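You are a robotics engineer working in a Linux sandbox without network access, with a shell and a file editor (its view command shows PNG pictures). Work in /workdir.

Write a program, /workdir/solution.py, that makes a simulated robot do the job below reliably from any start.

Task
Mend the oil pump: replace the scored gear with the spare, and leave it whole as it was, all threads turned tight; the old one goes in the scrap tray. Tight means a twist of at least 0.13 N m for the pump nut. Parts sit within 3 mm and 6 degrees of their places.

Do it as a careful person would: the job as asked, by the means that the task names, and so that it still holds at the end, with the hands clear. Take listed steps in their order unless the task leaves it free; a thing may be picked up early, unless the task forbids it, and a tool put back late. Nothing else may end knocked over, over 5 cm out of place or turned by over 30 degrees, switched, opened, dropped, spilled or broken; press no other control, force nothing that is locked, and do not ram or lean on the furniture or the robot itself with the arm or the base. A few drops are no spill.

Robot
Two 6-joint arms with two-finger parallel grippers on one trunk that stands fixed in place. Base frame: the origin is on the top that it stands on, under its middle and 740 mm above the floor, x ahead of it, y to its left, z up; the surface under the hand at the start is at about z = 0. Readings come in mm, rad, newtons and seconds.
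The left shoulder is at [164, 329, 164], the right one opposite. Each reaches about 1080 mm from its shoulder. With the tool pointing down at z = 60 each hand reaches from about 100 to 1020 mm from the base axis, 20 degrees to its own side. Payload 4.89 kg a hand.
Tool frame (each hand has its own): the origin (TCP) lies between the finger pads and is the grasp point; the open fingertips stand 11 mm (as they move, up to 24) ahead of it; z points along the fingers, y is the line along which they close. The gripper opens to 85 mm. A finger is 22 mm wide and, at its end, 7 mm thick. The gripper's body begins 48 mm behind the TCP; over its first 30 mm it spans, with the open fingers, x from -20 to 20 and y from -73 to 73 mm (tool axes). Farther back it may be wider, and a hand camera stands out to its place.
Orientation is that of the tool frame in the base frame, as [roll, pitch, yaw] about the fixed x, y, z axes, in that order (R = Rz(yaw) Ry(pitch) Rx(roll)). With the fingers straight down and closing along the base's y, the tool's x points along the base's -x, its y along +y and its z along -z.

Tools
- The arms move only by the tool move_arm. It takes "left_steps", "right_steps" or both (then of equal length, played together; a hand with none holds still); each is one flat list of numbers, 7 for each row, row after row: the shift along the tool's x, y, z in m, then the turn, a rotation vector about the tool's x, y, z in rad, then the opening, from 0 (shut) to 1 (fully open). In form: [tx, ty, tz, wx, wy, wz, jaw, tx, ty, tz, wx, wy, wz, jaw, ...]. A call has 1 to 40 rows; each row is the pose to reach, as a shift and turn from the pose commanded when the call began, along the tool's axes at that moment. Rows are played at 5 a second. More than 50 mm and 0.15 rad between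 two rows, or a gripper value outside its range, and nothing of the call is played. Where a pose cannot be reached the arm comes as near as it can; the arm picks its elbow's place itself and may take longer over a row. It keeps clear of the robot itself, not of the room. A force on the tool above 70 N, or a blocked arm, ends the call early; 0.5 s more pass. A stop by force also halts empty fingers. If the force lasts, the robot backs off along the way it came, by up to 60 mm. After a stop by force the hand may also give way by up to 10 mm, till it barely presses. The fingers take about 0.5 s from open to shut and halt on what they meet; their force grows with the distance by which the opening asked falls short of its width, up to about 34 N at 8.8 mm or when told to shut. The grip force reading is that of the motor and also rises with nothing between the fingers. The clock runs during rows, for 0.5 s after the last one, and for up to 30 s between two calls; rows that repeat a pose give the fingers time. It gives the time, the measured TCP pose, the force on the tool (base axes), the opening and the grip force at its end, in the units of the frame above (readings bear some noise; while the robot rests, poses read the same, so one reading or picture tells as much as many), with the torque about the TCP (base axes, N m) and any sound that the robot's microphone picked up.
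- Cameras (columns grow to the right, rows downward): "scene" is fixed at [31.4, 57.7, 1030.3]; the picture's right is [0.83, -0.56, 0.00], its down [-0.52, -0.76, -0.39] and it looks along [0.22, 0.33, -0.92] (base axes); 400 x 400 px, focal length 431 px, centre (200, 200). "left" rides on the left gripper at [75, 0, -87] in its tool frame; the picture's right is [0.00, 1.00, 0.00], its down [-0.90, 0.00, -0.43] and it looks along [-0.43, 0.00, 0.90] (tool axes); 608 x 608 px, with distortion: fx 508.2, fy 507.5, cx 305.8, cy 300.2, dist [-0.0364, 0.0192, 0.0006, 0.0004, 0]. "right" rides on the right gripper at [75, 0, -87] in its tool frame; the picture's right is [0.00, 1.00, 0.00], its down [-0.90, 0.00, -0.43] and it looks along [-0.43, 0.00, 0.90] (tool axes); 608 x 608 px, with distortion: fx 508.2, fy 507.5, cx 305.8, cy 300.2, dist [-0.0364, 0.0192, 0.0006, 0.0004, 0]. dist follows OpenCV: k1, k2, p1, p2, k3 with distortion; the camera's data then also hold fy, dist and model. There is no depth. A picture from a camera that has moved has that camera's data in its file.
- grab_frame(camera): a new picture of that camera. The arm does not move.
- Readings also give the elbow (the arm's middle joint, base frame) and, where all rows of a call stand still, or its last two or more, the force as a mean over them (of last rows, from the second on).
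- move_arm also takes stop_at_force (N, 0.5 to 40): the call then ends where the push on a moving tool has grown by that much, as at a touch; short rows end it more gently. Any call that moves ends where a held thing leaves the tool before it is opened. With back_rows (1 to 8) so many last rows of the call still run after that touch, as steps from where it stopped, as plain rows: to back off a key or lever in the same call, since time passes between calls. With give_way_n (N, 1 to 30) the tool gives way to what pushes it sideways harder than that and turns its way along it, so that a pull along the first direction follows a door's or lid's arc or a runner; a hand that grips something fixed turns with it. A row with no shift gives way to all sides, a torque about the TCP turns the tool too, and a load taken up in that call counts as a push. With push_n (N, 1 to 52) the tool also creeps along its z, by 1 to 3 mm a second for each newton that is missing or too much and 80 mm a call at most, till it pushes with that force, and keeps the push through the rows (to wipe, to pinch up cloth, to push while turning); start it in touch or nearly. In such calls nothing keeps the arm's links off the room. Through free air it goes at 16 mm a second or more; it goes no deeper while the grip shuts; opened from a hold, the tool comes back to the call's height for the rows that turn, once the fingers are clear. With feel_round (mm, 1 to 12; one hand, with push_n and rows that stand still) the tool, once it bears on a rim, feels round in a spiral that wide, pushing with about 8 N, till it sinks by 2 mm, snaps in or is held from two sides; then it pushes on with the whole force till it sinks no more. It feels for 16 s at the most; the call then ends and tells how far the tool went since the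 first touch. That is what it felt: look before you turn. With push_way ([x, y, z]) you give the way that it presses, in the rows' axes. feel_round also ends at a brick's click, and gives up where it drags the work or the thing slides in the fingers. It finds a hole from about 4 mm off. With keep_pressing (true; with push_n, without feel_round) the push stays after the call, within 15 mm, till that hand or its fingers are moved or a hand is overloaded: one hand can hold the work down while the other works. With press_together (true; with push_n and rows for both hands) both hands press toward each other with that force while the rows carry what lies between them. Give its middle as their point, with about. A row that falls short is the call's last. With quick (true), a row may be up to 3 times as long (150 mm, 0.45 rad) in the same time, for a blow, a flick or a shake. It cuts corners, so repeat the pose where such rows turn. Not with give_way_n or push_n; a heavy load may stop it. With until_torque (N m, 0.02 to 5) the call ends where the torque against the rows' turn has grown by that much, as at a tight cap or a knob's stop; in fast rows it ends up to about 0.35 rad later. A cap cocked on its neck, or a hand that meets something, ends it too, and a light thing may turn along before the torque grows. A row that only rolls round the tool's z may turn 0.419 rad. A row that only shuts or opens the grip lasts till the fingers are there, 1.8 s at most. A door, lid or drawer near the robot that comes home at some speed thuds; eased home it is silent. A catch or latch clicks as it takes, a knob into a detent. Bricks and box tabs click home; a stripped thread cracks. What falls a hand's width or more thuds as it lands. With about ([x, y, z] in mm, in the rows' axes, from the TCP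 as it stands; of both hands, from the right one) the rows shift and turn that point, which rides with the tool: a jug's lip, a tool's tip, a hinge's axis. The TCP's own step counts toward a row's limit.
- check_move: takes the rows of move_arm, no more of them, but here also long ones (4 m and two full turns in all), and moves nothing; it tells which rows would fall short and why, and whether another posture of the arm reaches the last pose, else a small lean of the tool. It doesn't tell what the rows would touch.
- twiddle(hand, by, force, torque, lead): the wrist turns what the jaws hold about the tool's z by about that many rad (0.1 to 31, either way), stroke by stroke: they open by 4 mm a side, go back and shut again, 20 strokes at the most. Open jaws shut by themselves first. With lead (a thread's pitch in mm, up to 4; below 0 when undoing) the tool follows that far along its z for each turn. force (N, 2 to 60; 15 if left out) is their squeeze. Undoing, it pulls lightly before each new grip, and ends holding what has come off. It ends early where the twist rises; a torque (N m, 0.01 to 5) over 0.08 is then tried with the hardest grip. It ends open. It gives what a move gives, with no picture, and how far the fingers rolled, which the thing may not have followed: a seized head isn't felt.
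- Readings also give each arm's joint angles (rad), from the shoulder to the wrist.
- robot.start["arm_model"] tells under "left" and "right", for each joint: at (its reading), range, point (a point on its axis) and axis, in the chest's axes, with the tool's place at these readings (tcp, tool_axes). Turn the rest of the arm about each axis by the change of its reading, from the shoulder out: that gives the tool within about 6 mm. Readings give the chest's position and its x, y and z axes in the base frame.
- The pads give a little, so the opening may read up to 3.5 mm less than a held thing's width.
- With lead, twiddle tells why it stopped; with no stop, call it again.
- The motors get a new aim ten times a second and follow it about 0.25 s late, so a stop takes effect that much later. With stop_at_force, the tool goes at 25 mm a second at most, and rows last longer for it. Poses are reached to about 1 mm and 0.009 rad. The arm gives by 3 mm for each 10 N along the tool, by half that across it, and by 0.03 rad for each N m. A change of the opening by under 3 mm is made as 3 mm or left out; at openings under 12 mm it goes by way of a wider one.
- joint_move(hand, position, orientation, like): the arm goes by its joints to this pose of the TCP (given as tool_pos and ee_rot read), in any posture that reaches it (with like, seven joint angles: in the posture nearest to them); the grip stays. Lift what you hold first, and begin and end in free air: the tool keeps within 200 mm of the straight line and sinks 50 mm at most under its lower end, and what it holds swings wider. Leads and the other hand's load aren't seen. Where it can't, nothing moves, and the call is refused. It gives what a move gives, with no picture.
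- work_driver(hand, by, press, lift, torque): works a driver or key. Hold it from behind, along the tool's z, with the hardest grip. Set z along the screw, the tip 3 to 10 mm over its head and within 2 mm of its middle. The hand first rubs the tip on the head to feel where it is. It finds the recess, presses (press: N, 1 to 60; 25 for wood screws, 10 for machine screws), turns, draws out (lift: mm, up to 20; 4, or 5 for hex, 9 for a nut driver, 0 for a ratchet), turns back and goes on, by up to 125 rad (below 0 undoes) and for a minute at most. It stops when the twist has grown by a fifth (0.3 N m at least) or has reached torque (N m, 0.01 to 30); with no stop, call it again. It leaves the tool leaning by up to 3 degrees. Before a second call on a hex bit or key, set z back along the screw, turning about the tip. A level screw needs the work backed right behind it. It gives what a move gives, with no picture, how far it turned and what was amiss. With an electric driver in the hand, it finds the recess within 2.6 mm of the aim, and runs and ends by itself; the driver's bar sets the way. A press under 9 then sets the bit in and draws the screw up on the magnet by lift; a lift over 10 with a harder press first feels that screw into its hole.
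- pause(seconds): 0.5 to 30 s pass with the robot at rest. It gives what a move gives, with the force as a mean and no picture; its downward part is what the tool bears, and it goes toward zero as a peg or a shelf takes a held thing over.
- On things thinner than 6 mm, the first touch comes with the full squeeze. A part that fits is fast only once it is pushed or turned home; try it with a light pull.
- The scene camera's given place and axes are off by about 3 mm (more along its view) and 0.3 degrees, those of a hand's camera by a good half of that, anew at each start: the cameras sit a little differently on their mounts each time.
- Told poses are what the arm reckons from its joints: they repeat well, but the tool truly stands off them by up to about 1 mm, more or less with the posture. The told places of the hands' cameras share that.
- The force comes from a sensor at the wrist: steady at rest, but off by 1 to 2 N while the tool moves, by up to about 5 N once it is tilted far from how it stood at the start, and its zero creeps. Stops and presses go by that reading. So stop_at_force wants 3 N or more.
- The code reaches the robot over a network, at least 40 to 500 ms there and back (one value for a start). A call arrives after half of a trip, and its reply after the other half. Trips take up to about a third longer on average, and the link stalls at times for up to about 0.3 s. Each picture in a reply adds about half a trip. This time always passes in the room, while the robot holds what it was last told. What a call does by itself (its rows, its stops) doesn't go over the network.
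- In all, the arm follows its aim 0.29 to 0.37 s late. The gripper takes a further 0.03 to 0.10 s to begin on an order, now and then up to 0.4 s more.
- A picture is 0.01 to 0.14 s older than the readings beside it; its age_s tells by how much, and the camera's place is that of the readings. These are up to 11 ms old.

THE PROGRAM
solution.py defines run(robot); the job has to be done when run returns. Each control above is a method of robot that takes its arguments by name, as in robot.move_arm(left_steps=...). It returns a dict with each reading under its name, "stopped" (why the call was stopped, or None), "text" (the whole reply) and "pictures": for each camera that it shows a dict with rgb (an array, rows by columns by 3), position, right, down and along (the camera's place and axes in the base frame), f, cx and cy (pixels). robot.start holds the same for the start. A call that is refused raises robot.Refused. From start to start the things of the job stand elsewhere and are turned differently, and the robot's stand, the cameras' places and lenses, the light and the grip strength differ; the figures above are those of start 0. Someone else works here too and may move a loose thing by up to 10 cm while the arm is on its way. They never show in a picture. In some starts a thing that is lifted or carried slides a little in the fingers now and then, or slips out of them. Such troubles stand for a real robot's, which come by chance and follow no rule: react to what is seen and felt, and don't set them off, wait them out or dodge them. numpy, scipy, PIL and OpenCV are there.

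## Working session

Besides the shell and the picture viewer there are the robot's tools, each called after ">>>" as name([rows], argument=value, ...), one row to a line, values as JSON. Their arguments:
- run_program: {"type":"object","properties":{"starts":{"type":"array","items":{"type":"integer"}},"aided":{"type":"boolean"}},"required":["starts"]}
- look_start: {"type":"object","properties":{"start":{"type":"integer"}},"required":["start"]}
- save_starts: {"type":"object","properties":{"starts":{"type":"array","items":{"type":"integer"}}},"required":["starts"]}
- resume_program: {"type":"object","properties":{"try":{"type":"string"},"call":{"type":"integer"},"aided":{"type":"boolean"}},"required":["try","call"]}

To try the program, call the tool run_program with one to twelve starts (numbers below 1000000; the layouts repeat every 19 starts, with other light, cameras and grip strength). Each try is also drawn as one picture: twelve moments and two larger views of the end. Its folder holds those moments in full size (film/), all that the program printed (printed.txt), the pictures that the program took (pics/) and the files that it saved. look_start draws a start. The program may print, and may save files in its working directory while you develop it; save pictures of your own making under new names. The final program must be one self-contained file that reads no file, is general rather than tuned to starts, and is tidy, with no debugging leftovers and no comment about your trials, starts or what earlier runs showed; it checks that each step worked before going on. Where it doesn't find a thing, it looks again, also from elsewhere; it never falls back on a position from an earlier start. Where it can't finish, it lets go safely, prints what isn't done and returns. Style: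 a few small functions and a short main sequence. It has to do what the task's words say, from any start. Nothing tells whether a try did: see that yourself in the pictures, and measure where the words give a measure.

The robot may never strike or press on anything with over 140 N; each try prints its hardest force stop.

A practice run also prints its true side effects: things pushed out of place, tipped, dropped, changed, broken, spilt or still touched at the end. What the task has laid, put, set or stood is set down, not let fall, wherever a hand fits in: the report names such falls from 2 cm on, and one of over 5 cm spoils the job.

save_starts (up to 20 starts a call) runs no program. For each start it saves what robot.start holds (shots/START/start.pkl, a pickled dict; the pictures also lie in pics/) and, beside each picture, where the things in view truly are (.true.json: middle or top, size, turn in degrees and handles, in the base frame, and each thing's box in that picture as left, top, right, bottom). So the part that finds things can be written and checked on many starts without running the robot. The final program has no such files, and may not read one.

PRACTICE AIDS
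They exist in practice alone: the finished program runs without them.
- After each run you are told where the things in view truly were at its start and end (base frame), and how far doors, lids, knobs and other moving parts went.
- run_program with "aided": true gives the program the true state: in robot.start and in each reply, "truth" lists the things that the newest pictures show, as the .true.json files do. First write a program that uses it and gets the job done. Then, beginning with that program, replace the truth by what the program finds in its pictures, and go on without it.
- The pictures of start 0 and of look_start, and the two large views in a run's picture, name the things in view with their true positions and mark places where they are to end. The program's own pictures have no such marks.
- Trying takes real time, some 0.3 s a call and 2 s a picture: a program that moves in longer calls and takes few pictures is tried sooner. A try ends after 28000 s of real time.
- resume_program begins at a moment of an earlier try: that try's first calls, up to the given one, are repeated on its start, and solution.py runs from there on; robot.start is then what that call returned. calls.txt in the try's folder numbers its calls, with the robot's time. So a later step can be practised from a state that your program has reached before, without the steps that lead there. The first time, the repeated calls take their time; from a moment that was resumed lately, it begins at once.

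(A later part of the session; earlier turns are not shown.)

```bash
cd /workdir && cat src/e_bench.py src/g_steps.py
```

```text
# ---------------------------------------------------------------- what is known of the bench

@dataclass(eq=False)
class Part:
    name: str
    shape: Shape
    tint: tuple
    period: float = 2 * PI  # the turn about its axis after which it looks the same
    grasp_z: float = 0.0    # the TCP's height over its foot when it is held
    width: float = 0.0      # its width between the fingers
    pose: np.ndarray = None

    def middle(self):
        return middle_of(self.shape, self.pose)

    def moved(self, pose, motion):
        """The pose after a motion about the part's middle."""
        middle = shift(*middle_of(self.shape, pose))
        return middle @ motion @ inv(middle) @ pose

    def spins(self, pose):
        """The pose, turned about the part's axis in every way that looks different."""
        count = round(self.period / 0.1)
        return [pose @ turn(z=wrap(k * self.period / count, self.period)) for k in range(count)]

    def grasps(self):
        """Tool poses, in the part's frame, that hold it from above along its axis."""
        first, step = {PLATE: (0, PI), NUT: (PI / 2, FLAT), GEAR: (0, PI / 12)}[self.shape]
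        return [shift(z=self.grasp_z) @ turn(z=first + yaw) @ DOWN for yaw in np.arange(0, 2 * PI - 0.01, step)]

    def rests(self, z, tilts):
        """Its poses on a level of this height at these tilts, with its middle over the origin."""
        rests = []
        for slope in tilts:
            pose = turn(y=slope) @ turn(z=TOOTH / 2 * (self.shape is GEAR)) @ shift(z=-self.shape.height / 2)
            pose = shift(z=z - apply(pose, self.shape.points)[:, 2].min()) @ pose
            rests += self.spins(pose) if slope in (0, PI) else [turn(z=k * PI / 24) @ pose for k in range(48)]
        return rests


class Bench:
    """The parts, and maps of where the bench is bare and how high things stand on it."""
    CELL, CORNER, SIZE = 3.0, np.array([-150.0, -450.0]), np.array([300, 360])

    def __init__(self):
        self.body, self.ports = Part("pump", BODY, GREY), Part("ports", PORTS, BRASS)
        self.tray = Part("scrap tray", TRAY, RED, PI / 2)
        self.plate = Part("end plate", PLATE, GREY, PI, 21.5, 56)
        self.nuts = [Part(name, NUT, BRASS, FLAT, 28.3, 17) for name in ("first nut", "second nut")]
        self.drive, self.scored, self.spare = (Part(name, GEAR, tint, TOOTH, 68, 14) for name, tint in (
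            ("drive gear", GREY), ("scored gear", RUST), ("spare gear", GREY)))
        self.parts = [self.body, self.ports, self.tray, self.plate, *self.nuts, self.drive, self.scored, self.spare]
        self.places = np.moveaxis(np.indices(self.SIZE), 0, 2) * self.CELL + self.CORNER
        self.bare = np.zeros(self.SIZE, bool)

    def seat(self, x, z):
        """A pose on the pump's long axis."""
        return self.body.pose @ shift(x, 0, z)

    def cells(self, points):
        cells = np.round((points[..., :2] - self.CORNER) / self.CELL).astype(int).clip(0, self.SIZE - 1)
        return cells[..., 0], cells[..., 1]

    def things(self, *without):
        return [(part.shape, part.pose) for part in self.parts if part.pose is not None and part not in without]

    def note_bare(self, views):
        pixels = [view.project(np.dstack([self.places, np.zeros(self.SIZE)])) for view in views]
        for view, spots in zip(views, pixels):
            self.bare &= ~view.sees(spots)
        for view, spots in zip(views, pixels):
            self.bare |= cv2.remap(view.bare().astype(np.uint8), spots.astype(np.float32), None, cv2.INTER_NEAREST) > 0

    def heights(self, *without):
        """How high the known parts stand."""
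        heights = np.zeros(self.SIZE)
        for shape, pose in self.things(*without):
            cloud = apply(pose, shape.cloud)
            np.maximum.at(heights, self.cells(cloud), cloud[:, 2])
        return ndimage.grey_closing(heights, 2)

    def explained(self):
        """Where the bench is bare or a known part stands."""
        return self.bare | ndimage.maximum_filter(self.heights() > 0, 7)

    def dangers(self, *without):
        """Heights to keep over: known parts and unknown things, which are taken to be tall, with a margin."""
        depth = ndimage.distance_transform_edt(~self.explained()) * self.CELL
        unknown = np.where(depth > self.CELL, (20 + 2 * depth).clip(85, 270), 0)
        return ndimage.maximum_filter(np.maximum(self.heights(*without), unknown), 5)

    def roominess(self, span):
        return ndimage.uniform_filter(self.explained().astype(float), int(span / self.CELL))

    def hiding_places(self, part, z):
        """A test of whether the part can lie somewhere on the level of this height."""
        heights = self.heights(part)
        likely = (np.abs(heights - z) < 24) & (~self.bare | (heights > 0))
        likely &= self.roominess(2 * part.shape.radius + 80) > 0.55
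        distance = ndimage.distance_transform_edt(~likely) * self.CELL if likely.any() else np.full(self.SIZE, np.inf)
        return lambda pose, slack: distance[self.cells(middle_of(part.shape, pose))] <= slack + 5

    def likelihood(self, part, pose):
        """0 if the bench or another part is in the way of this pose, 1 if one of them bears it, else a little less."""
        cloud, others = apply(pose, part.shape.cloud), self.things(part)
        insides = [(shape, shape.cells(apply(inv(place), cloud))) for shape, place in others]
        if cloud[:, 2].min() < -3 or any(shape.core[cells].mean() > 0.04 for shape, cells in insides):
            return 0
        return 1 if cloud[:, 2].min() < 2 or any(shape.fringe[cells].any() for shape, cells in insides) else 0.85

    def is_twin(self, part, pose, view):
        """Whether the picture shows another part of the same shape where it would show this one."""
        eye = place_of(view.pose)
        ray = middle_of(part.shape, pose) - eye
        return any(shape is part.shape and norm(np.cross(middle_of(shape, place) - eye, ray)) < 13 * norm(ray)
                   for shape, place in self.things(part))

    def free_spots(self, part):
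        """Upright poses on the bare bench with room round the part, the handiest first.

        Small parts keep off the pump's sides, where the plate passes.
        """
        room = ndimage.distance_transform_edt(ndimage.binary_closing(self.bare) & (self.heights(part) == 0)) * self.CELL
        crowding = 1 - self.roominess(2 * part.shape.radius + 170)
        centres = self.places[::4, ::4][room[::4, ::4] > 35]
        costs = norm(centres - part.middle()[:2], axis=1) + 600 * crowding[self.cells(centres)]
        costs += 2 * np.maximum(np.abs(norm(centres - BASES["right"], axis=1) - 530) - 170, 0)
        if part is not self.plate:
            costs += 100 * (np.abs((centres - self.body.pose[:2, 3]) @ self.body.pose[:2, 0]) < 115)
        spots = []
        for swing in (0, PI / 2):
            turning = turn(z=heading(self.body.pose) + swing)
            outline = apply(turning, part.shape.points[::8])[:, :2]
            lack = np.maximum(35 - room[self.cells(centres[:, None] + outline)].min(1), 0)
            spots += [(cost + 40 * swing, shift(*centre) @ turning)
                      for cost, centre in zip((costs + 12 * lack)[lack < 18], centres[lack < 18])]
        distinct = []
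        for _, spot in sorted(spots, key=score_of):
            if len(distinct) < 12 and all(norm(place_of(spot - other)) > 30 for other in distinct):
                distinct.append(spot)
        return distinct


# ---------------------------------------------------------------- the steps of the job

TIGHT = 0.22
STROKE, ROLL = 5 * FLAT, 0.39
TRIES = 8


def closed_pump(pose):
    return [(BODY, pose), (PLATE, pose @ shift(z=PLATE_Z))]


def spot_pump(bench, views):
    """The pose of the closed pump in the survey's pictures."""
    roominess, best = bench.roominess(330), (0.33, None)
    for view in views:
        for _, plate in search(view, PLATE, GREY, bench.plate.rests(PLATE_Z, [0]),
                               lambda pose, slack: slack or roominess[bench.cells(place_of(pose))] > 0.4, 2):
            pose = plate @ shift(z=-PLATE_Z)
            pose = fit(views, closed_pump(pose), (3, 3, 0, 0, 0, 0.05))[0] @ pose
            score = np.mean([other.agreement(*thing, GREY, closed_pump(pose)[:1])
                             for other in views for thing in closed_pump(pose)])
            best = max(best, (score, pose), key=score_of)
    return best[1]


def locate_pump(worker):
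    """Find the pump, and from all round it learn how the camera sits on the hand."""
    hand, bench = worker.hand, worker.bench
    for stances in (SURVEY[:3], SURVEY[3:]):
        views = worker.survey(stances)
        pose = spot_pump(bench, views)
        if pose is not None:
            break
    else:
        raise Failed("the pump is nowhere to be seen")
    bench.body.pose = pose
    close = [worker.look_from(np.r_[pose[:2, 3], 160, yaw, 0, 0]) for yaw in (-PI / 2, 0, PI / 2, PI)]
    motion, mount = fit(views + close, closed_pump(pose), (3, 3, 0, 0, 0, 0.03), loose_mount=True,
                        reaches=(12, 8, 6, 4, 3, 2, 2))
    bench.body.pose, hand.mount = motion @ pose, hand.mount @ mount
    bench.plate.pose = bench.seat(0, PLATE_Z)
    if min(view.agreement(PLATE, bench.plate.pose, GREY) for view in close) < 0.33:
        raise Failed("the pump does not look as it should")
    bench.ports.pose = bench.seat(0, 25) @ turn(x=PI / 2) @ shift(z=-48)
    for nut, x in zip(bench.nuts, (-STUD_X, STUD_X)):
        nut.pose = bench.seat(x, NUT_Z)


def is_at(part, goal, across, along):
    """Whether the part stands upright at the goal, within so many mm across and along its axis."""
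    offset = place_of(inv(goal) @ part.pose)
    return norm(offset[:2]) < across and abs(offset[2]) < along and tilt(part.pose) < 0.1


def roll_nut(hand, way, **stops):
    """One stroke with the held nut, along its thread: up for way 1, down for way -1."""
    roll = hand.mid_yaw + way * 2.75 - hand.aim[3]
    return hand.go(hand.aim + roll * (YAW + Z * PITCH / (2 * PI)), swing=ROLL, **stops)


def regrip_nut(worker, way):
    hand, nut = worker.hand, worker.hand.held
    nut.pose = hand.pose @ hand.grip
    hand.let_go(11)
    hand.go(hand.aim - way * STROKE * YAW, swing=ROLL)
    worker.take_hold(nut, nut.width)


def is_on_thread(hand):
    """Pull lightly at the held nut."""
    rest, height, push = hand.aim, hand.stance[2], hand.push
    hand.go(rest + 3 * Z, rest + 3 * Z)
    caught = hand.stance[2] - height < 1.5 or push - hand.push > 4
    if caught:
        hand.go(rest)
    return caught


def unscrew(worker, nut):
    nut.pose = upright(nut.pose)
    worker.pick(nut)
    for _ in range(14):
        if not is_on_thread(worker.hand):
            return
        roll_nut(worker.hand, 1)
        if not is_on_thread(worker.hand):
            return
        regrip_nut(worker, 1)
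    raise Failed(f"the {nut.name} does not come off")


def take(worker, part):
    """Get a part that was just found into the hand, upright and free to be lifted."""
    if part.shape is NUT and any(is_at(part, worker.bench.seat(x, NUT_Z), 4, 14) for x in (-STUD_X, STUD_X)):
        return unscrew(worker, part)
    for _ in range(4):
        if tilt(part.pose) < 0.01:
            with suppress(OutOfReach):
                return worker.pick(part)
        worker.rearrange(part)
    raise Failed(f"the {part.name} does not stand up")


def set_aside(worker, part):
    """Take a part off the pump and stand it on the bench."""
    worker.survey(SURVEY[:1])
    worker.find(part)
    if part.pose[2, 3] > 1 or tilt(part.pose) > 0.01:
        take(worker, part)
        if part.pose[2, 3] > 1:
            return worker.set_down()
        worker.release()


def tell_gears(worker):
    """See which of the two gears in the open pump is the scored one, by its rust."""
    bench = worker.bench
    worker.hand.jaw = OPEN
    view = worker.look_from(np.r_[place_of(bench.seat(0, 150)), wrap(heading(bench.body.pose) - 0.8, PI) + 0.8, 0, 0])
    seats = [bench.seat(x, GEAR_Z) for x in (-SHAFT_X, SHAFT_X)]
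    shaft_end = np.c_[polygon(3.5, 16, 0, 0, 0), np.full(16, GEAR.height)]
    pixels = [view.project(apply(seat, shaft_end)).round().astype(int) for seat in seats]
    rust = [view.tinted(RUST)[spots[:, 1], spots[:, 0]].mean() for spots in pixels]
    if np.ptp(rust) < 0.4:
        raise Failed("neither gear looks scored")
    bench.drive.pose, bench.scored.pose = (seats[k] for k in np.argsort(rust))


def is_in_tray(bench):
    inside = apply(inv(bench.tray.pose), bench.scored.middle())
    return np.abs(inside[:2]).max() < 48 and inside[2] < 40


def places_in(tray):
    """Poses of a gear on the tray's floor: upright, or leaning toward the arm for a far reach."""
    x, y = tray.pose[:2, 3] - BASES["right"]
    floor = shift(*tray.pose[:2, 3], 3.6) @ turn(z=np.arctan2(y, x))
    return [floor @ shift(out) @ turn(y=lean) @ turn(z=yaw) for out, lean in ((-15, 0), (10, -0.5)) for yaw in YAWS]


def scrap(worker):
    """Take the scored gear out and stand it in the tray."""
    bench = worker.bench
    worker.find(bench.tray)
    worker.find(bench.scored)
    if not is_in_tray(bench):
        take(worker, bench.scored)
        worker.put(places_in(bench.tray))
        worker.release()
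        worker.find(bench.tray)
        worker.find(bench.scored)
    if not is_in_tray(bench):
        raise Failed("the scored gear is not in the tray")


def meshing_pose(worker):
    """The pose in the empty pocket in which a gear meshes with the drive gear, with a little play."""
    bench, drive = worker.bench, worker.bench.drive
    side = np.sign(apply(inv(bench.body.pose), place_of(drive.pose))[0])
    worker.hand.jaw = OPEN
    view = worker.look_from(np.r_[place_of(drive.pose)[:2], 150, wrap(heading(bench.body.pose) - 0.8, PI) + 0.8, 0, 0])
    score, pose = max((worker.settle(drive, [view], spin, (0.5, 0.5, 0.3, 0, 0, 0.05), (4, 3, 2))
                       for spin in drive.spins(drive.pose)), key=score_of)
    if score < 0.25:
        raise Failed("the drive gear's teeth cannot be made out")
    drive.pose = pose
    return bench.seat(-side * (SHAFT_X + 0.5), GEAR_Z) @ turn(z=TOOTH / 2 - heading(inv(bench.body.pose) @ pose))


def insert(worker, part, seat, turns):
    """Bring a part that was just found into its seat, trying a little differently where it catches."""
    take(worker, part)
    worker.hand.sighted = worker.sight_grip(worker.hand.grip)
    for x, y, angle in [(0, 0, 0), (0.9, 0, 0.08), (-0.9, 0, -0.08), (0, 0.9, 0.16), (0, -0.9, -0.16)]:
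        goal = seat @ shift(x, y) @ turn(z=angle * (part.shape is GEAR))
        if worker.put([goal @ turn(z=other) for other in turns], exact=True) < 2.5:
            worker.release()
            return worker.find(part)
    raise Failed(f"the {part.name} does not go into its seat")


def refit(worker, part, seat, turns):
    """See to it that a part sits in its seat."""
    worker.find(part)
    if not is_at(part, seat, 2, 2):
        insert(worker, part, seat, turns)
    if not is_at(part, seat, 2, 2):
        raise Failed(f"the {part.name} is not in its seat")


def fit_spare(worker):
    refit(worker, worker.bench.spare, meshing_pose(worker), np.arange(10) * TOOTH)


def fit_plate(worker):
    refit(worker, worker.bench.plate, worker.bench.seat(0, PLATE_Z), [0, PI])


def run_down(worker, nut):
    """Turn a nut down its stud, and then tight; tells whether the torque was reached."""
    hand = worker.hand
    nut.pose = upright(nut.pose)
    worker.pick(nut)
    for _ in range(12):
        if roll_nut(hand, -1, until_torque=0.12) or (hand.pose @ hand.grip)[2, 3] < NUT_Z + 1.8:
            break
        regrip_nut(worker, -1)
    nut.pose = hand.pose @ hand.grip
    for _ in range(3):
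        hand.twiddle(by=12, lead=PITCH, force=30, torque=TIGHT)
        if hand.stopped:
            break
    tight = "torque asked for" in hand.stopped
    hand.go(hand.aim + 50 * Z)
    return tight


def fasten(worker, nut, x):
    """Put a nut on its stud and turn it tight."""
    seat = worker.bench.seat(x, NUT_Z)
    worker.find(nut)
    if not is_at(nut, seat, 2.5, 12):
        insert(worker, nut, seat @ shift(z=THREAD_Z - NUT_Z), YAWS)
    if not is_at(nut, seat, 2.5, 12):
        raise Failed(f"the {nut.name} is not on its stud")
    tight = run_down(worker, nut)
    worker.find(nut)
    if not (tight and is_at(nut, seat, 2.5, 2)):
        raise Failed(f"the {nut.name} is not tight")


def recover(worker):
    """After a mishap: set down what is still held, or let it go where it rests, and lift the hand clear."""
    hand = worker.hand
    if hand.held:
        with suppress(Failed):
            worker.set_down()
    with suppress(Failed):
        if hand.held:
            hand.go(np.r_[hand.aim[:2], 20, hand.aim[3:]], step=3, stop_at_force=5)
    with suppress(Failed):
        if hand.jaw == SHUT:
            hand.let_go()
        hand.go(raised(hand.aim, 170))


def attempt(worker, step, *arguments):
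    """Do a step, starting it again from a fresh look whenever it fails."""
    worker.chosen = []
    for _ in range(TRIES):
        worker.shunned = list(worker.chosen)
        try:
            step(worker, *arguments)
            return True
        except (Failed, worker.hand.robot.Refused) as trouble:
            print("Trouble:", trouble)
            recover(worker)
    return False


def run(robot):
    with suppress(Failed):
        park(Hand(robot, "left"))
    worker = Worker(robot)
    first, second = worker.bench.nuts
    steps = [("find the pump", locate_pump),
             ("take off the first nut", set_aside, first),
             ("take off the second nut", set_aside, second),
             ("take off the end plate", set_aside, worker.bench.plate),
             ("tell which gear is scored", tell_gears),
             ("put the scored gear in the scrap tray", scrap),
             ("fit the spare gear", fit_spare),
             ("put the end plate back", fit_plate),
             ("tighten the first nut", fasten, first, -STUD_X),
             ("tighten the second nut", fasten, second, STUD_X)]
    while steps and attempt(worker, *steps[0][1:]):
        steps.pop(0)
    with suppress(Failed):
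        worker.hand.go(raised(worker.hand.aim, 320))
    print("Not done: " + "; ".join(step[0] for step in steps) if steps else "The pump is mended.")
```

```bash
cd /workdir && cat src/f_work.py
```

```text
# ---------------------------------------------------------------- looking and handling

SURVEY = [np.array([x, y, z, yaw, 0.445, 0]) for x, y, z, yaw in (
    (290, 160, 420, 0), (320, 10, 360, 0), (330, 300, 350, -1.3),
    (220, 260, 340, -0.6), (400, 200, 350, -0.9), (300, -140, 360, 0))]
YAWS = np.arange(-1.57, 3.7, 0.52)
LEANS = np.linspace(-1.1, 1.1, 45)
SURE, CLEAR = 0.56, 0.86
# How far a pose may be off along and about the base's axes.
LEVEL, RESTING = (2, 2, 0, 0, 0, 0.05), (3, 3, 0.5, 0.003, 0.003, 0.05)
LOOSE, FREE = (3, 3, 3, 0.03, 0.03, 0.05), (3, 3, 3, 0.1, 0.1, 0.1)
BACK = 55  # from a grasp to the last look before it
SAG = 6    # how far a part may have slid down in the fingers


def pinches(part):
    """Tool poses in which the fingers can pinch a part as it lies, with its width there and a cost."""
    for (middle, line, width), side in product(PINCHES[part.shape], (1, -1)):
        x, y, z = side * part.pose[:3, :3] @ line
        if abs(z) > 0.6:
            continue
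        level = shift(*apply(part.pose, middle)) @ turn(z=np.arctan2(-x, y)) @ turn(x=np.arcsin(z))
        for lean, overlap in product(LEANS[7::3], (4, 10)):
            tool = level @ turn(y=lean) @ DOWN @ shift(z=overlap - fingertip(width))
            cloud = apply(inv(tool) @ part.pose, part.shape.points)
            between = cloud[(np.abs(cloud[:, 0]) < 12) & (cloud[:, 2] < fingertip(width) + 1)]
            if cloud[:, 2].min() > -42 and np.abs(between[:, 1]).max() < width / 2 + 2.5:
                yield tool, width, 0.5 * abs(lean) + 2 * abs(z) + 2 / overlap + 0.01 * abs(middle[0])


def landing(shape, grip, width):
    """The best way to put down a part that is held so: its cost and the tool's pose over the origin."""
    ups = np.c_[np.sin(LEANS), np.zeros(len(LEANS)), -np.cos(LEANS)]
    tilts = np.arccos((ups @ grip[:3, 2]).clip(-1, 1))
    depth, reach = (-(points @ ups.T).min(0) for points in (apply(grip, shape.points), hand_points(width)))
    costs = 3 * tilts + 0.5 * np.abs(LEANS) + np.maximum(reach - depth, 0) * (0.3 if shape is NUT else 3)
    costs += (tilts > RIGHTS_ITSELF[shape]) * (5 + 15 * np.abs(tilts - FALLEN[shape][0]))
    k = costs.argmin()
    tool = turn(y=LEANS[k]) @ DOWN
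    return costs[k], shift(*-middle_of(shape, tool @ grip)[:2], max(depth[k], reach[k] + 2)) @ tool


class Worker:
    """The right hand at the bench: finds parts, picks them up and puts them down."""

    def __init__(self, robot):
        self.hand, self.bench = Hand(robot, "right"), Bench()
        self.chosen, self.shunned = [], []  # tool poses of this step, and those of its failed tries

    def choose(self, part, options, back=BACK):
        """Of options (tool pose, width, cost), the cheapest that the arm reaches clear of all but the part."""
        hand, ranked = self.hand, []
        solid, dangers = self.bench.heights(part), self.bench.dangers(part)
        shapes = {width: np.unique(np.vstack([hand_points(width), hand_points(min(width + GAP, OPEN))]), axis=0)
                  for width in {option[1] for option in options}}
        for k, (tool, width, cost) in enumerate(options):
            wrist, yaw = wrist_points(tool), stance_of(tool, 1.0)[3]
            points = np.vstack([apply(tool, shapes[width]), wrist])
            cells = self.bench.cells(points)
            if (points[:, 2] > solid[cells]).all() and (wrist[:, 2] > dangers[cells][-len(wrist):].clip(0, 150)).all():
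                intrusion = np.maximum(dangers[cells] + 3 - points[:, 2], 0)
                cost += 15 * intrusion.mean() + 0.08 * intrusion.max() + stretch(tool) / 40
                cost += 1.5 * sum(norm((tool - other) * (40, 40, 40, 1)) < 20 for other in self.shunned)
                ranked.append((cost + 0.2 * abs(yaw - hand.aim[3]) + 0.3 * abs(yaw - 0.8), k))
        for _, k in sorted(ranked)[:40]:
            stance = stance_of(options[k][0], 1.0)
            if hand.reaches(*self.route(backed(stance, back)), stance):
                self.chosen.append(options[k][0])
                return k, stance
        raise OutOfReach(f"the hand has no room at the {part.name}")

    def route(self, stance):
        """A way for hand and load over everything, from above where they are to this stance or above it."""
        hand = self.hand
        points, dangers = hand_points(max(hand.jaw, hand.width)), self.bench.dangers(hand.held)
        if hand.held:
            points = np.vstack([points, apply(shift(z=SAG) @ hand.grip, hand.held.shape.points)])
        way = np.array([hand.aim, *rows_along([hand.aim, stance], 5, 0.07)])
        passed = (np.vstack([apply(pose, points), wrist_points(pose)]) for pose in map(pose_of, way))
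        needs = way[:, 2] + [(dangers[self.bench.cells(arm)] - arm[:, 2]).max() + 9 for arm in passed]
        way[:, 2] = np.maximum(way[:, 2], ndimage.maximum_filter1d(needs, 11))
        return way[arch(way[:, 2])]

    def come_over(self, stance):
        hand, way = self.hand, self.route(stance)
        if not hand.held:
            hand.go(*way, way[-1])
        elif hand.go(way[0], step=5, stop_at_force=20):
            raise Failed(f"the {hand.held.name} is stuck")
        else:
            hand.go(*way[1:], way[-1], step=15)

    def look_from(self, stance):
        """A picture from this stance, or from as near it as the arm gets."""
        with suppress(OutOfReach):
            self.come_over(stance)
            if self.hand.aim[2] > stance[2] + 1:
                self.hand.go(stance, stance)
        return self.hand.look()

    def survey(self, stances):
        self.hand.set_jaw(OPEN)
        views = [self.look_from(stance) for stance in stances if self.hand.reaches(stance)]
        self.bench.note_bare(views)
        return views

    def settle(self, part, views, pose, give, reaches=(6, 4, 2.5, 2)):
        """Fit a part to the pictures from this pose on; gives a score, near 1 for a true pose, and the pose."""
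        bench, others = self.bench, self.bench.things(part)
        pose = fit(views, [(part.shape, pose)], give, others, reaches=reaches)[0] @ pose
        score = min(view.agreement(part.shape, pose, part.tint, others) for view in views) / CLARITY[part.shape]
        return score * bench.likelihood(part, pose) * (not bench.is_twin(part, pose, views[0])), pose

    def hypotheses(self, part, views, guess):
        """Scored poses near the guess: as guessed, at rest on a known level, then at rest on something unknown."""
        middle = middle_of(part.shape, guess)
        level = self.bench.heights(part)[self.bench.cells(middle)]
        levels = [(z, RESTING) for z in {0, level}] + [(z, LOOSE) for z in level + np.array([14, -12, 26]) if z > 0]
        families = [(part.spins(shift(*-middle[:2]) @ guess), LOOSE)] + [
            (part.rests(z, [slope]), give) for z, give in levels for slope in (0, *FALLEN[part.shape])]

        def near(pose, slack):
            return norm(middle_of(part.shape, pose)[:2] - middle[:2]) < 45 + slack

        for rests, give in families:
            for _, pose in search(views[0], part.shape, part.tint, rests, near, 2):
                swings = (0, PI) if 0.6 < tilt(pose) < 2.6 else (0,)
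                poses = [self.settle(part, views[:1], part.moved(pose, turn(z=swing)), LEVEL, (5, 3))[1] for swing in swings]
                yield max((self.settle(part, views, pose, give) for pose in poses), key=score_of)

    def recognise(self, part, views, guess):
        """The part's pose near the guess in two pictures, or None."""
        hits = [(0, guess)]
        for hit in self.hypotheses(part, views, guess):
            hits.append(hit)
            if hit[0] > CLEAR:
                break
        hits.sort(key=score_of, reverse=True)
        jolts = np.random.default_rng(0).normal(0, (2, 2, 3, 0.15, 0.15, 0.15), (3, 12, 6))
        for k, hit in enumerate(hits[:3] if 0.25 < hits[0][0] < 0.75 else []):
            for jolt in jolts[k]:
                hit = max(hit, self.settle(part, views, part.moved(hit[1], nudge(jolt)), FREE), key=score_of)
            hits.append(hit)
        score, pose = max(hits, key=score_of)
        if score < SURE:
            return None
        if part is self.bench.spare and self.is_upended(part, views, pose):
            return self.settle(part, views, pose @ shift(z=57) @ turn(x=PI), FREE)[1]
        return pose

    def is_upended(self, gear, views, pose):
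        """Whether a gear is the other way round than this pose has it.

        Its teeth sit nearer its foot. Seen from above, they seem 0.7 mm lower on the shaft than they are.
        """
        others, slides = self.bench.things(gear), []
        for piece, other in ((SHAFT, TEETH), (TEETH, SHAFT)):
            motion = fit(views, [(piece, pose)], (0, 0, 2, 0, 0, 0), [(other, pose), *others], axes=pose)[0]
            slides.append((inv(pose) @ motion @ pose)[2, 3])
        return slides[1] - slides[0] + 0.7 * pose[2, 2] > 0.43

    def inspect(self, part, guess):
        """Look at a place from close by, from two sides, and note the part's pose if it is there."""
        middle = middle_of(part.shape, guess)
        over = shift(z=max(60 + 1.2 * part.shape.radius, 120 - middle[2])) @ DOWN
        self.hand.jaw = OPEN
        stance = self.choose(part, [(shift(*middle) @ turn(z=yaw) @ turn(y=lean) @ over, OPEN, 4 * abs(lean))
                                    for yaw in YAWS for lean in (0, 0.4, -0.3)], back=0)[1]
        aside = np.r_[25 * pose_of(stance)[:3, 1], 0, 0, 0]
        pose = self.recognise(part, [self.look_from(stance + side * aside) for side in (-1, 1)], guess)
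        if pose is None:
            return False
        if tilt(pose) < 0.05:
            pose = shift(z=-pose[2, 3] * (pose[2, 3] < 2.5)) @ upright(pose)
        part.pose = pose
        return True

    def candidates(self, part, views, fallen):
        """Where the survey's pictures suggest that the part lies, the likeliest first."""
        bench, hits = self.bench, []
        top = bench.heights(part)[bench.cells(place_of(bench.seat(42, 0)))]
        for z in (0, top) if fallen and part is not bench.tray else (0,):
            rests = part.rests(z, [0]) + (part.rests(z, FALLEN[part.shape])[::2] if fallen else [])
            allowed = bench.hiding_places(part, z)
            hits += [hit for view in views for hit in search(view, part.shape, part.tint, rests, allowed)
                     if not bench.is_twin(part, hit[1], view)]
        distinct = []
        for score, pose in sorted(hits, key=score_of, reverse=True):
            middle = middle_of(part.shape, pose)
            if score > 0.2 and bench.likelihood(part, shift(z=12) @ pose) and all(
                    norm(middle - middle_of(part.shape, other)) > 25 for other in distinct):
                distinct.append(pose)
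        return distinct[:3]

    def find(self, part):
        """Bring the part's pose up to date: look where it last was, then all over the bench."""
        last = part.pose
        if last is not None and self.inspect(part, last):
            return
        part.pose = None
        for stances, fallen in [(SURVEY[:3], False)] * (last is None) + [(SURVEY[:3], True), (SURVEY[3:], True)]:
            for guess in self.candidates(part, self.survey(stances), fallen):
                with suppress(OutOfReach):
                    if self.inspect(part, guess):
                        return
        raise Failed(f"the {part.name} is nowhere to be seen")

    def pick(self, part, options=None):
        """Take hold of a part that was just found, after a last look; by default from above, as it stands."""
        hand = self.hand
        options = options or [(part.pose @ grasp, part.width, 0) for grasp in part.grasps()]
        k, stance = self.choose(part, options)
        hand.jaw = options[k][1] + GAP
        view = self.look_from(backed(stance, BACK))
        score, pose = self.settle(part, [view], part.pose, (1.5, 1.5, 0, 0, 0, 0.03))
        if score < 0.6 * SURE:
            raise Failed(f"the {part.name} is no longer where it was")
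        stance, part.pose = stance_of(pose @ inv(part.pose) @ pose_of(stance), stance[3]), pose
        hand.go(backed(stance, 45))
        if hand.go(backed(stance, 12), stance, step=4, stop_at_force=7):
            raise Failed(f"the fingers met something on their way to the {part.name}")
        self.take_hold(part, options[k][1])

    def take_hold(self, part, width):
        hand = self.hand
        hand.set_jaw(SHUT)
        if abs(hand.width - width) > 4.5:
            raise Failed(f"the fingers missed the {part.name}")
        hand.held, hand.grip = part, inv(hand.pose) @ part.pose
        hand.grip = shift(y=-middle_of(part.shape, hand.grip)[1]) @ hand.grip

    def sight_grip(self, guess):
        """The pose in the fingers that the held part shows in a new picture."""
        hand, part = self.hand, self.hand.held
        view, best = hand.look(), (0.33, None)
        for slide, swing in product((0, 3, 6, 9), (0, -0.12, 0.12)):
            pose = hand.pose @ shift(z=slide + 15) @ turn(y=swing) @ shift(z=-15) @ guess
            pose = fit([view], [(part.shape, pose)], (1.5, 0.4, 2, 0.005, 0.03, 0.03), axes=hand.pose,
                       reaches=(7, 5, 3, 2))[0] @ pose
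            best = max(best, (view.agreement(part.shape, pose, part.tint), inv(hand.pose) @ pose), key=score_of)
            if best[0] > 0.55:
                break
        if best[1] is None:
            raise Failed(f"the {part.name} has shifted in the fingers")
        return best[1]

    def check_grip(self):
        """Allow for a slide of the held part in the fingers since it was last sighted."""
        hand = self.hand
        sighted = self.sight_grip(hand.sighted)
        before, now = (apply(grip, hand.held.shape.points) for grip in (hand.sighted, sighted))
        if norm(np.cross(now - before, SIGHT), axis=1).mean() > 0.85:
            hand.grip, hand.sighted = sighted @ inv(hand.sighted) @ hand.grip, sighted

    def put(self, goals, exact=False):
        """Lower the held part toward one of the goals, till it touches; tells how far short of it it ended.

        A part that has to lie is best laid with its top away from the arm, from where it can be stood up.
        """
        hand, part = self.hand, self.hand.held
        costs = [norm((goal - hand.pose)[:2, 3]) / 100 + 10 * tilt(goal) - 2.5 * goal[1, 2] for goal in goals]
        k, stance = self.choose(part, [(goal @ inv(hand.grip), hand.width, cost) for goal, cost in zip(goals, costs)])
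        self.come_over(stance + 8 * Z)
        if exact:
            self.check_grip()
            stance = stance_of(goals[k] @ inv(hand.grip), stance[3])
            hand.go(raised(stance, hand.aim[2]))
        try:
            if not hand.go(stance + 5 * Z, step=2 if exact else 5, stop_at_force=7):
                hand.go(stance - 6 * Z, step=1, stop_at_force=4)
        finally:
            part.pose = hand.pose @ hand.grip
        return part.pose[2, 3] - goals[k][2, 3]

    def release(self):
        self.hand.let_go()
        self.hand.go(self.hand.aim + 50 * Z)

    def set_down(self):
        """Put the held part on a free spot of the bench, as near upright as the grip allows."""
        hand, bench, part = self.hand, self.bench, self.hand.held
        rest = landing(part.shape, hand.grip, hand.width)[1] @ hand.grip
        turns = np.array([0, PI]) - heading(rest) if part is bench.plate else YAWS
        if self.put([spot @ turn(z=angle) @ rest for spot in bench.free_spots(part) for angle in turns]) > 10:
            bench.bare &= norm(bench.places - part.middle()[:2], axis=2) > 20
            raise Failed(f"something lies where the {part.name} was to go")
        if part is bench.plate and 0.1 < tilt(rest) < PI / 2:
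            # With its low end on the bench, the plate swings level between the fingers.
            hand.go(np.r_[hand.aim[:2], part.grasp_z, hand.aim[3], 0, 0], step=3, swing=0.05, stop_at_force=25)
            part.pose = shift(*hand.aim[:2]) @ turn(z=heading(part.pose))
        self.release()

    def rearrange(self, part):
        """Pinch a fallen or hemmed-in part wherever it can be had, and set it down in the open."""
        self.pick(part, [(tool, width, cost + landing(part.shape, inv(tool) @ part.pose, width)[0])
                         for tool, width, cost in pinches(part)])
        self.set_down()
        self.find(part)
```

```bash
cd /workdir && cat dev/hook.py dev/e23.py dev/key.sh dev/log.sh dev/vis.py dev/insp.py; ls runs | tail -30
```

```text
# ======== development hook (not part of the final program)
import pickle, time as _time, traceback, os
_log=open('log.txt','w'); _S={'clock':0,'n':0,'truth':[],'calls':0}
def L(*a): print('%6.1f #%d'%(_S['clock'],_S['calls']),*a,file=_log,flush=True)
def P(p): return 'None' if p is None else '(%.1f %.1f %.1f|%.1f %.1f)'%(*p[:3,3],np.degrees(heading(p)),np.degrees(tilt(p)))
def F(v,n=1): return '('+' '.join(f'{x:.{n}f}' for x in v)+')'
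def TR(part,pose):
    if pose is None: return ''
    m=middle_of(part.shape,pose); ts=[t for t in _S['truth'] or [] if 'centre' in t]
    if not ts: return ''
    t=min(ts,key=lambda t:norm(np.array(t['centre'])-m)+(0 if part.name.split()[-1][:4] in t['name'] or part.name[:5] in t['name'] else 30))
    return 'T %s %s yaw %s tilt %s d=%s'%(t['name'],F(t['centre'],0),t.get('yaw'),t.get('tilt'),F(m-t['centre']))
class _Robot:
    def __init__(s,r): s.r=r; s.start=r.start; s.Refused=r.Refused
    def __getattr__(s,name):
        def f(**kw):
            r=getattr(s.r,name)(**kw); _S['calls']+=1
            _S['clock']=r.get('clock',_S['clock'])
            if name=='grab_frame': _S['truth']=r.get('truth'); _S['pic']=r['pictures'][kw['camera']]
            elif name=='check_move':
                if 'short' in r['text']: L('      check',r['text'][:170])
            else:
                extra=[l[:200] for l in r['text'].split('\n') if not l.startswith(('clock','left_','right_','chest','right joints allow','left joints allow','stopped'))]
                o={k:v for k,v in kw.items() if 'steps' not in k}
                L('      ',name[:4],len(kw.get('right_steps',[]))//7,o or '',F(r['right_tool_pos']),'y%.2f'%(r['right_joint angles'][0]-r['right_joint angles'][6]),'w',r['right_gripper_width'],'F',F(r['right_force']),'Tz',r['right_wrist_torque'][2],(r['stopped'] or '')[:110],*extra)
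            return r
        return f
def _wrap(owner,name,after):
    f=getattr(owner,name) if owner else globals()[name]
    def g(*a,**k):
        t=_time.process_time(); r=f(*a,**k); after(r,_time.process_time()-t,*a); return r
    g.__name__=name
    setattr(owner,name,g) if owner else globals().__setitem__(name,g)
_go=Hand.go
def _go2(h,*way,**k):
    r=_go(h,*way,**k)
    if k.get('step')==2: L('    lateral error',F((h.stance-way[-1])[:2]))
    return r
Hand.go=_go2
def _look(v,dt,h):
    _S['n']+=1; n='v%03d'%_S['n']; p=dict(_S['pic']); cv2.imwrite(n+'.png',p.pop('rgb')[...,::-1]); v.n=n
    pickle.dump(dict(pic=p,tool=h.pose,width=h.width,mount=h.mount,white=h.white,truth=_S['truth'],grip=h.grip,held=h.held and h.held.name,poses={q.name:q.pose for q in _S['w'].bench.parts},bare=np.packbits(_S['w'].bench.bare)),open(n+'.pkl','wb')); L('    look',n)
_wrap(Hand,'look',_look)
_wrap(Worker,'__init__',lambda r,dt,w,_:_S.__setitem__('w',w))
_wrap(Worker,'settle',lambda r,dt,w,part,views,*a:L('    settle',part.name,len(views),'%.2f'%r[0],P(r[1])))
_wrap(Worker,'inspect',lambda r,dt,w,part,g:L('  INSPECT',part.name,r,P(part.pose),TR(part,part.pose),'cpu %.1f'%dt))
_wrap(Worker,'is_upended',lambda r,dt,w,*a:L('    upended',r))
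_wrap(Worker,'candidates',lambda r,dt,w,part,*a:L('  CAND',part.name,*map(P,r),'cpu %.1f'%dt))
_wrap(Worker,'pick',lambda r,dt,w,part,*a:L('  PICK',part.name,P(part.pose),TR(part,part.pose),'w',w.hand.width))
_wrap(Worker,'put',lambda r,dt,w,*a:L('  PUT',P(w.hand.held.pose),'short %.1f'%r))
_wrap(Worker,'choose',lambda r,dt,w,part,o,*a:L('    choose',len(o),F(r[1],2),'w',o[r[0]][1],'cost %.1f'%o[r[0]][2],'cpu %.1f'%dt))
_wrap(Worker,'sight_grip',lambda r,dt,w,g:L('  SIGHT',F(middle_of(w.hand.held.shape,r)-middle_of(w.hand.held.shape,g)),F(np.degrees(Rotation.from_matrix((r@inv(g))[:3,:3]).as_rotvec()))))
_cg=Worker.check_grip
def _check(w):
    h=w.hand; old=h.grip; r=_cg(w); d=h.grip@inv(old); part=h.held
    L('  GRIP',part.name,'moved',F(middle_of(part.shape,h.grip)-middle_of(part.shape,old)),F(np.degrees(Rotation.from_matrix(d[:3,:3]).as_rotvec())),TR(part,h.pose@h.grip)); return r
Worker.check_grip=_check
_wrap(None,'locate_pump',lambda r,dt,w:L('PUMP',P(w.bench.body.pose),F(w.hand.mount[:3,3])))
_at=attempt
def attempt(w,step,*a):
    L('STEP',step.__name__,*[getattr(x,'name',x) for x in a]); return _at(w,step,*a)
_print=print
def print(*a,**k):
    if 'file' not in k: L('PRINT',*a); a=('%.0f'%_S['clock'],*a)
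    _print(*a,**k)
_run=run
def run(robot):
    try: _run(_Robot(robot))
    except Exception: print(traceback.format_exc()[-900:])

# stress test: the hook opens the fingers during some carries
_rng={}
_go3=Hand.go
def _dropping(h,*way,**k):
    if not _rng: _rng['r']=np.random.default_rng(int(abs(sum(h.robot.start['right_joint angles']))*1e5)+SEED); _rng['n']={}
    r=_rng['r']
    if h.held and k.get('step')==15 and _rng['n'].get(h.held.name,0)<LIMIT.get(h.held.name,1) and r.random()<CHANCE.get(h.held.name,.4):
        rows=rows_along([h.aim,*way],15,0.14)
        if len(rows)>3:
            n=r.integers(2,min(len(rows),39)); part=h.held; _rng['n'][part.name]=_rng['n'].get(part.name,0)+1
            st=h.rows(rows[:n+1]); v=st['right_steps']; v[-1]=v[-8]=min(h.width+14,85)/85
            h.read(h.robot.move_arm(**st)); h.aim=h.stance; h.held=None; h.jaw=h.width
            print('INJECTED drop of',part.name,'at',P(h.pose@h.grip)); raise Failed(f"the {part.name} slipped out of the fingers")
    return _go3(h,*way,**k)
Hand.go=_dropping
SEED=0
LIMIT={'spare gear':1,'scored gear':1,'end plate':2}
CHANCE={'spare gear':.9,'scored gear':.6,'end plate':.5,'first nut':.3,'second nut':.3}
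#!/bin/bash
# usage: key.sh run [from] [to]
awk -v a=${2:-0} -v b=${3:-1e9} '$1>=a && $1<=b' /workdir/runs/$1/log.txt | grep -E "STEP|INSPECT|CAND|PICK|PUT|PRINT|GRIP.*moved \((-?0\.[1-9]|-?[1-9])|heard|limit" | sed -E 's/ +/ /g; s/ Tz [-0-9.]+//; s/ cpu [0-9.]+//; s/stopped in row/st/; s/\(right hand\): //; s/; the commanded pose is now the measured one//' | cut -c1-165
#!/bin/bash
# usage: log.sh run from to
awk -v a=$2 -v b=$3 '$1>=a && $1<=b' /workdir/runs/$1/log.txt | grep -vE "settle .* 1 |settle .* 2 (-|0\.[012])|lateral|look v|SIGHT" | sed -E 's/ +/ /g; s/ Tz [-0-9.]+//; s/stopped in row/st/; s/\(right hand\): //; s/the force on the tool changed by as much as was asked.*/touch/; s/; the commanded pose is now the measured one//' | cut -c1-${4:-170}
import pickle,sys,time,glob
for f_ in sorted(glob.glob('/workdir/src/[a-z]_*.py')): exec(open(f_).read())
def load(f):
    d=pickle.load(open(f+'.pkl','rb')); p=d['pic']; p['rgb']=cv2.imread(f+'.png')[...,::-1].copy()
    v=View(p,d['tool'],d['width'],d['mount'],d['white']); v.d=d; return v
def bench_of(v):
    b=Bench()
    for q in b.parts: q.pose=v.d['poses'].get(q.name)
    if 'bare' in v.d: b.bare=np.unpackbits(v.d['bare']).reshape(b.SIZE)>0
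    return b
def overlay(view,things,box=None,sc=3,others=(),pad=12):
    im=np.clip(view.image*1.2,0,255).astype(np.uint8); im[view.open==0,2]=110
    pts=np.vstack([view.edges(sh,po,[*things,*others])[1] for sh,po in things]) if things else np.zeros((0,2))
    if box is None: lo=np.maximum(pts.min(0)-pad,0).astype(int); hi=np.minimum(pts.max(0)+pad,607).astype(int)
    else: lo,hi=np.array(box[:2]),np.array(box[2:])
    im=cv2.resize(im[lo[1]:hi[1],lo[0]:hi[0]],None,fx=sc,fy=sc,interpolation=cv2.INTER_CUBIC)
    for u in (pts-lo+0.5)*sc-0.5: cv2.circle(im,(int(round(u[0])),int(round(u[1]))),1,(255,0,0),-1)
    return im
def sheet(ims,f='/tmp/m.png',cols=2):
    w=max(i.shape[1] for i in ims);h=max(i.shape[0] for i in ims); W=np.zeros((h*((len(ims)+cols-1)//cols),w*cols,3),np.uint8)
    for k,i in enumerate(ims): W[k//cols*h:k//cols*h+i.shape[0],k%cols*w:k%cols*w+i.shape[1]]=i
    cv2.imwrite(f,W[...,::-1])
def P(p): return '(%.1f %.1f %.1f|%.1f %.1f)'%(*p[:3,3],np.degrees(heading(p)),np.degrees(np.arccos(np.clip(p[2,2],-1,1))))
# usage: insp.py run:time ...   shows the inspection's pictures with the fitted pose
exec(open('/workdir/dev/vis.py').read())
import re
def inspection(run,t):
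    d='/workdir/runs/'+run+'/'; looks=[]; lines=open(d+'log.txt').read().split('\n'); sc=[]
    for i,l in enumerate(lines):
        m=re.search(r'look (v\d+)',l)
        if m: looks.append(m.group(1)); sc=[]
        if 'settle' in l and re.search(r' 2 [-\d.]+ \(',l): sc.append(l.split('settle')[1])
        m=re.search(r'INSPECT (.*?) (True|False)',l)
        if m and float(l.split()[0])>=t-0.1:
            vs=[load(d+n) for n in looks[-2:]]
            nxt='v%03d'%(int(looks[-1][1:])+1)
            try: pose=pickle.load(open(d+nxt+'.pkl','rb'))['poses'][m.group(1)]
            except Exception: pose=None
            return vs,m.group(1),pose if m.group(2)=='True' else None,l,sc
if __name__=='__main__':
    ims=[]
    for a in sys.argv[1:]:
        run,t=a.split(':'); vs,name,pose,l,sc=inspection(run,float(t)); b=bench_of(vs[0]); part=[p for p in b.parts if p.name==name][0]
        print(re.sub(' +',' ',l)[:170]); print('  ',sorted(sc,key=lambda s:-float(re.search(r' 2 ([-\d.]+)',s).group(1)))[:3])
        print('  ',[(t['name'],t.get('centre'),t.get('tilt'),t.get('yaw')) for t in vs[1].d['truth'] or [] if name.split()[-1][:4] in t['name'] or name[:5] in t['name']])
        ims.append(overlay(vs[1],[(part.shape,pose)] if pose is not None else [],box=(0,0,608,608),sc=1,others=b.things(part)))
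    sheet(ims,cols=3)
021_start19
021_start20
021_start21
021_start22
021_start23
021_start24
021_start25
021_start26
021_start27
021_start28
021_start29
021_start30
022_start1
022_start11
022_start13
022_start17
022_start6
022_start8
023_start0
023_start1
023_start11
023_start14
023_start15
023_start17
023_start18
023_start2
023_start3
023_start6
023_start7
023_start8
```

```bash
cd /workdir && dev/key.sh 023_start7 380 1100; echo ------; cat runs/023_start15/printed.txt
```

```text
 381.1 #198 PICK end plate (349.3 54.9 70.7|89.9 0.0) T pump end plate (350 55 81) yaw -90.0 tilt 0 d=(-0.7 -0.1 0.6) w 56.1
 393.0 #203 PUT (161.8 53.9 0.2|89.9 0.1) short -0.3
 395.9 #205 STEP tell_gears
 398.5 #207 STEP scrap
 412.5 #217 CAND scrap tray (387.9 316.9 -0.0|0.0 0.0)
 421.9 #222 INSPECT scrap tray True (389.5 314.7 0.0|0.1 0.0) T scrap tray (390 315 13) yaw -90.0 tilt 0 d=(-0.5 -0.3 0.0)
 428.6 #227 INSPECT scored gear True (348.5 37.9 30.3|71.9 0.0) T scored gear (350 38 59) yaw -72.0 tilt 0 d=(-1.5 -0.1 0.3)
 439.5 #233 PICK scored gear (349.0 38.0 30.3|71.9 0.0) T scored gear (350 38 59) yaw -72.0 tilt 0 d=(-1.0 -0.0 0.3) w 13.5
 453.9 #238 PUT (384.3 300.3 4.6|65.1 0.2) short 1.0
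 461.8 #245 INSPECT scrap tray True (389.7 314.8 0.0|0.1 0.0) T scrap tray (390 315 13) yaw -90.0 tilt 0 d=(-0.3 -0.2 -0.0)
 467.2 #250 INSPECT scored gear True (383.9 300.7 3.7|64.8 0.0) T scored gear (385 301 33) yaw -79.0 tilt 0 d=(-1.1 -0.3 -0.3)
 467.2 #250 STEP fit_spare
 485.0 #262 CAND spare gear (414.8 152.8 0.0|30.0 0.0) (305.0 -17.5 -0.0|30.0 0.0) (303.5 144.4 -0.0|0.0 0.0)
 495.7 #267 INSPECT spare gear True (414.2 152.8 0.0|31.8 0.0) T spare (415 153 29) yaw -76.0 tilt 0 d=(-0.8 -0.2 0.0)
 506.3 #273 PICK spare gear (414.6 152.8 0.0|31.6 0.0) T spare (415 153 29) yaw -76.0 tilt 0 d=(-0.4 -0.2 0.0) w 13.5
 513.6 #277 PRINT INJECTED drop of spare gear at (363.7 62.4 102.8|63.2 0.2)
 513.6 #277 PRINT Trouble: the spare gear slipped out of the fingers
 523.1 #285 INSPECT spare gear False (414.6 152.8 0.0|31.6 0.0) T spare (437 88 19) yaw -97.0 tilt 90 d=(-22.4 64.8 10.0)
 554.5 #295 CAND spare gear (409.4 94.9 18.7|75.0 90.0) (360.5 112.4 87.7|-105.0 90.0) (364.5 140.9 73.7|-62.4 51.6)
 592.5 #300 INSPECT spare gear True (407.7 90.9 19.5|85.7 90.8) T spare (437 88 19) yaw -97.0 tilt 90 d=(-0.5 -0.6 0.1)
 604.4 #306 PICK spare gear (407.7 90.9 19.5|85.5 90.8) T spare (437 88 19) yaw -97.0 tilt 90 d=(-0.5 -0.6 0.1) w 39.3
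 614.8 #311 PUT (377.8 181.2 20.0|-177.2 91.2) short 0.7
 622.9 #318 INSPECT spare gear True (377.0 181.6 18.5|1.8 89.2) T spare (378 211 19) yaw -1.0 tilt 90 d=(-0.7 -0.4 -0.1)
 635.3 #324 PICK spare gear (376.6 181.1 18.5|1.5 89.2) T spare (378 211 19) yaw -1.0 tilt 90 d=(-1.0 -0.9 -0.1) w 39.3
 649.7 #329 PUT (89.7 223.0 0.1|130.7 0.2) short 0.1
 660.8 #336 INSPECT spare gear True (89.3 222.3 0.0|130.3 0.0) T spare (90 222 29) yaw 94.0 tilt 0 d=(-0.7 0.3 0.0)
 688.7 #342 PICK spare gear (89.4 221.9 0.0|130.4 0.0) T spare (90 222 29) yaw 94.0 tilt 0 d=(-0.6 -0.1 0.0) w 14.1
 698.2 #347 GRIP spare gear moved (-0.6 -1.8 -0.6) (0.3 -0.5 0.2) T spare (349 36 115) yaw -37.0 tilt 1 d=(-1.7 -0.1 0.5)
 704.8 #349 PUT (349.2 38.7 52.9|-0.3 0.0) short 23.1
 719.3 #356 PUT (348.5 38.9 30.6|4.6 0.0) short 0.8
 729.4 #363 INSPECT spare gear True (349.8 38.9 87.0|3.5 178.4) T spare (350 39 59) yaw -32.0 tilt 0 d=(-0.8 -0.5 -1.0)
 729.4 #363 PRINT Trouble: the spare gear is not in its seat
 740.6 #371 INSPECT spare gear True (349.6 38.7 87.4|3.5 178.5) T spare (350 39 59) yaw -32.0 tilt 0 d=(-0.8 -0.9 -0.6)
 752.9 #377 PICK spare gear (348.8 38.3 87.4|3.5 178.5) T spare (350 39 59) yaw -32.0 tilt 0 d=(-1.7 -1.3 -0.6) w 14.1
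 767.0 #382 PUT (221.4 57.3 21.7|58.4 89.5) short 2.4
 778.5 #389 INSPECT spare gear True (271.6 31.0 18.2|-124.1 88.8) T spare (247 46 19) yaw 59.0 tilt 90 d=(-0.3 -0.2 -0.2)
 793.5 #395 PICK spare gear (272.9 29.9 18.2|-125.1 88.8) T spare (247 46 19) yaw 59.0 tilt 90 d=(1.2 -0.9 -0.2) w 39.3
 807.6 #400 PUT (246.2 42.0 -0.7|-42.8 0.1) short -0.7
 817.6 #407 INSPECT spare gear True (244.9 43.0 0.0|-42.7 0.0) T spare (246 43 29) yaw -115.0 tilt 0 d=(-1.1 0.0 -0.0)
 849.6 #413 PICK spare gear (244.8 42.4 0.0|-43.1 0.0) T spare (246 43 29) yaw -115.0 tilt 0 d=(-1.2 -0.6 -0.0) w 14.1
 867.3 #421 PUT (349.2 38.0 30.3|-35.0 0.3) short 0.5
 875.0 #428 INSPECT spare gear True (349.1 38.3 29.2|-35.9 0.0) T spare (350 39 59) yaw -108.0 tilt 0 d=(-0.9 -0.7 -0.8)
 875.0 #428 STEP fit_plate
 881.0 #433 INSPECT end plate True (161.8 54.1 0.0|90.2 0.0) T pump end plate (162 54 11) yaw -90.0 tilt 0 d=(-0.2 0.1 -0.2)
 892.4 #439 PICK end plate (161.2 53.9 0.0|90.0 0.0) T pump end plate (162 54 11) yaw -90.0 tilt 0 d=(-0.8 -0.1 -0.2) w 56.1
 909.0 #447 PUT (349.5 54.9 70.6|90.0 0.1) short -0.4
 917.1 #454 INSPECT end plate True (348.9 54.8 70.1|90.1 0.0) T pump end plate (349 55 81) yaw -90.0 tilt 0 d=(-0.1 -0.2 -0.1)
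 917.1 #454 STEP fasten first nut -60.0
 923.4 #459 INSPECT first nut True (245.8 -30.8 0.0|30.4 0.0) T pump nut (246 -31 8) yaw -150.0 tilt 0 d=(-0.2 0.2 -0.5)
 934.7 #465 PICK first nut (245.6 -31.1 0.0|31.1 0.0) T pump nut (246 -31 8) yaw -150.0 tilt 0 d=(-0.4 -0.1 -0.5) w 17.1
 940.5 #469 move 11 (336.1 -7.5 144.5) y0.45 w 31.2 F (-0.8 -1.1 0.9) heard: thud
 940.5 #469 PRINT INJECTED drop of first nut at (335.7 -7.7 115.8|56.3 0.1)
 940.5 #469 PRINT Trouble: the first nut slipped out of the fingers
 946.8 #475 INSPECT first nut False (245.6 -31.1 0.0|31.1 0.0) T pump nut (307 -12 16) yaw -136.0 tilt 0 d=(-61.4 -19.1 -8.5)
 963.5 #485 CAND first nut (306.4 -12.4 15.1|-156.0 180.0) (247.6 -223.5 0.0|-30.0 0.0) (389.3 48.9 92.0|-0.0 98.5)
 974.9 #490 INSPECT first nut True (306.9 -11.5 5.6|-15.5 0.0) T pump nut (307 -12 16) yaw -136.0 tilt 0 d=(-0.1 0.5 -2.9)
 974.9 #490 PRINT Trouble: the hand has no room at the first nut
 984.5 #496 INSPECT first nut True (306.3 -11.6 7.5|-15.7 0.0) T pump nut (307 -12 16) yaw -136.0 tilt 0 d=(-0.7 0.4 -1.0)
 996.1 #502 PICK first nut (306.6 -11.4 7.5|-15.3 0.0) T pump nut (307 -12 16) yaw -136.0 tilt 0 d=(-0.4 0.6 -1.0) w 17.1
1011.7 #510 PUT (349.7 -5.4 91.3|29.7 0.2) short -0.5
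1019.5 #517 INSPECT first nut True (349.4 -5.0 91.8|29.1 0.0) T pump nut (350 -5 99) yaw -91.0 tilt 0 d=(-0.6 -0.0 0.3)
1029.5 #523 PICK first nut (349.5 -5.1 91.8|29.2 0.0) T pump nut (350 -5 99) yaw -91.0 tilt 0 d=(-0.5 -0.1 0.3) w 16.8
------
366 Trouble: the end plate slipped out of the fingers
456 INJECTED drop of scored gear at (304.7 124.0 115.6|71.8 0.1)
456 Trouble: the scored gear slipped out of the fingers
555 Trouble: the scored gear slipped out of the fingers
941 INJECTED drop of spare gear at (182.3 245.7 108.6|21.5 60.4)
941 Trouble: the spare gear slipped out of the fingers
1409 Trouble: the second nut slipped out of the fingers
1602 The pump is mended.
```

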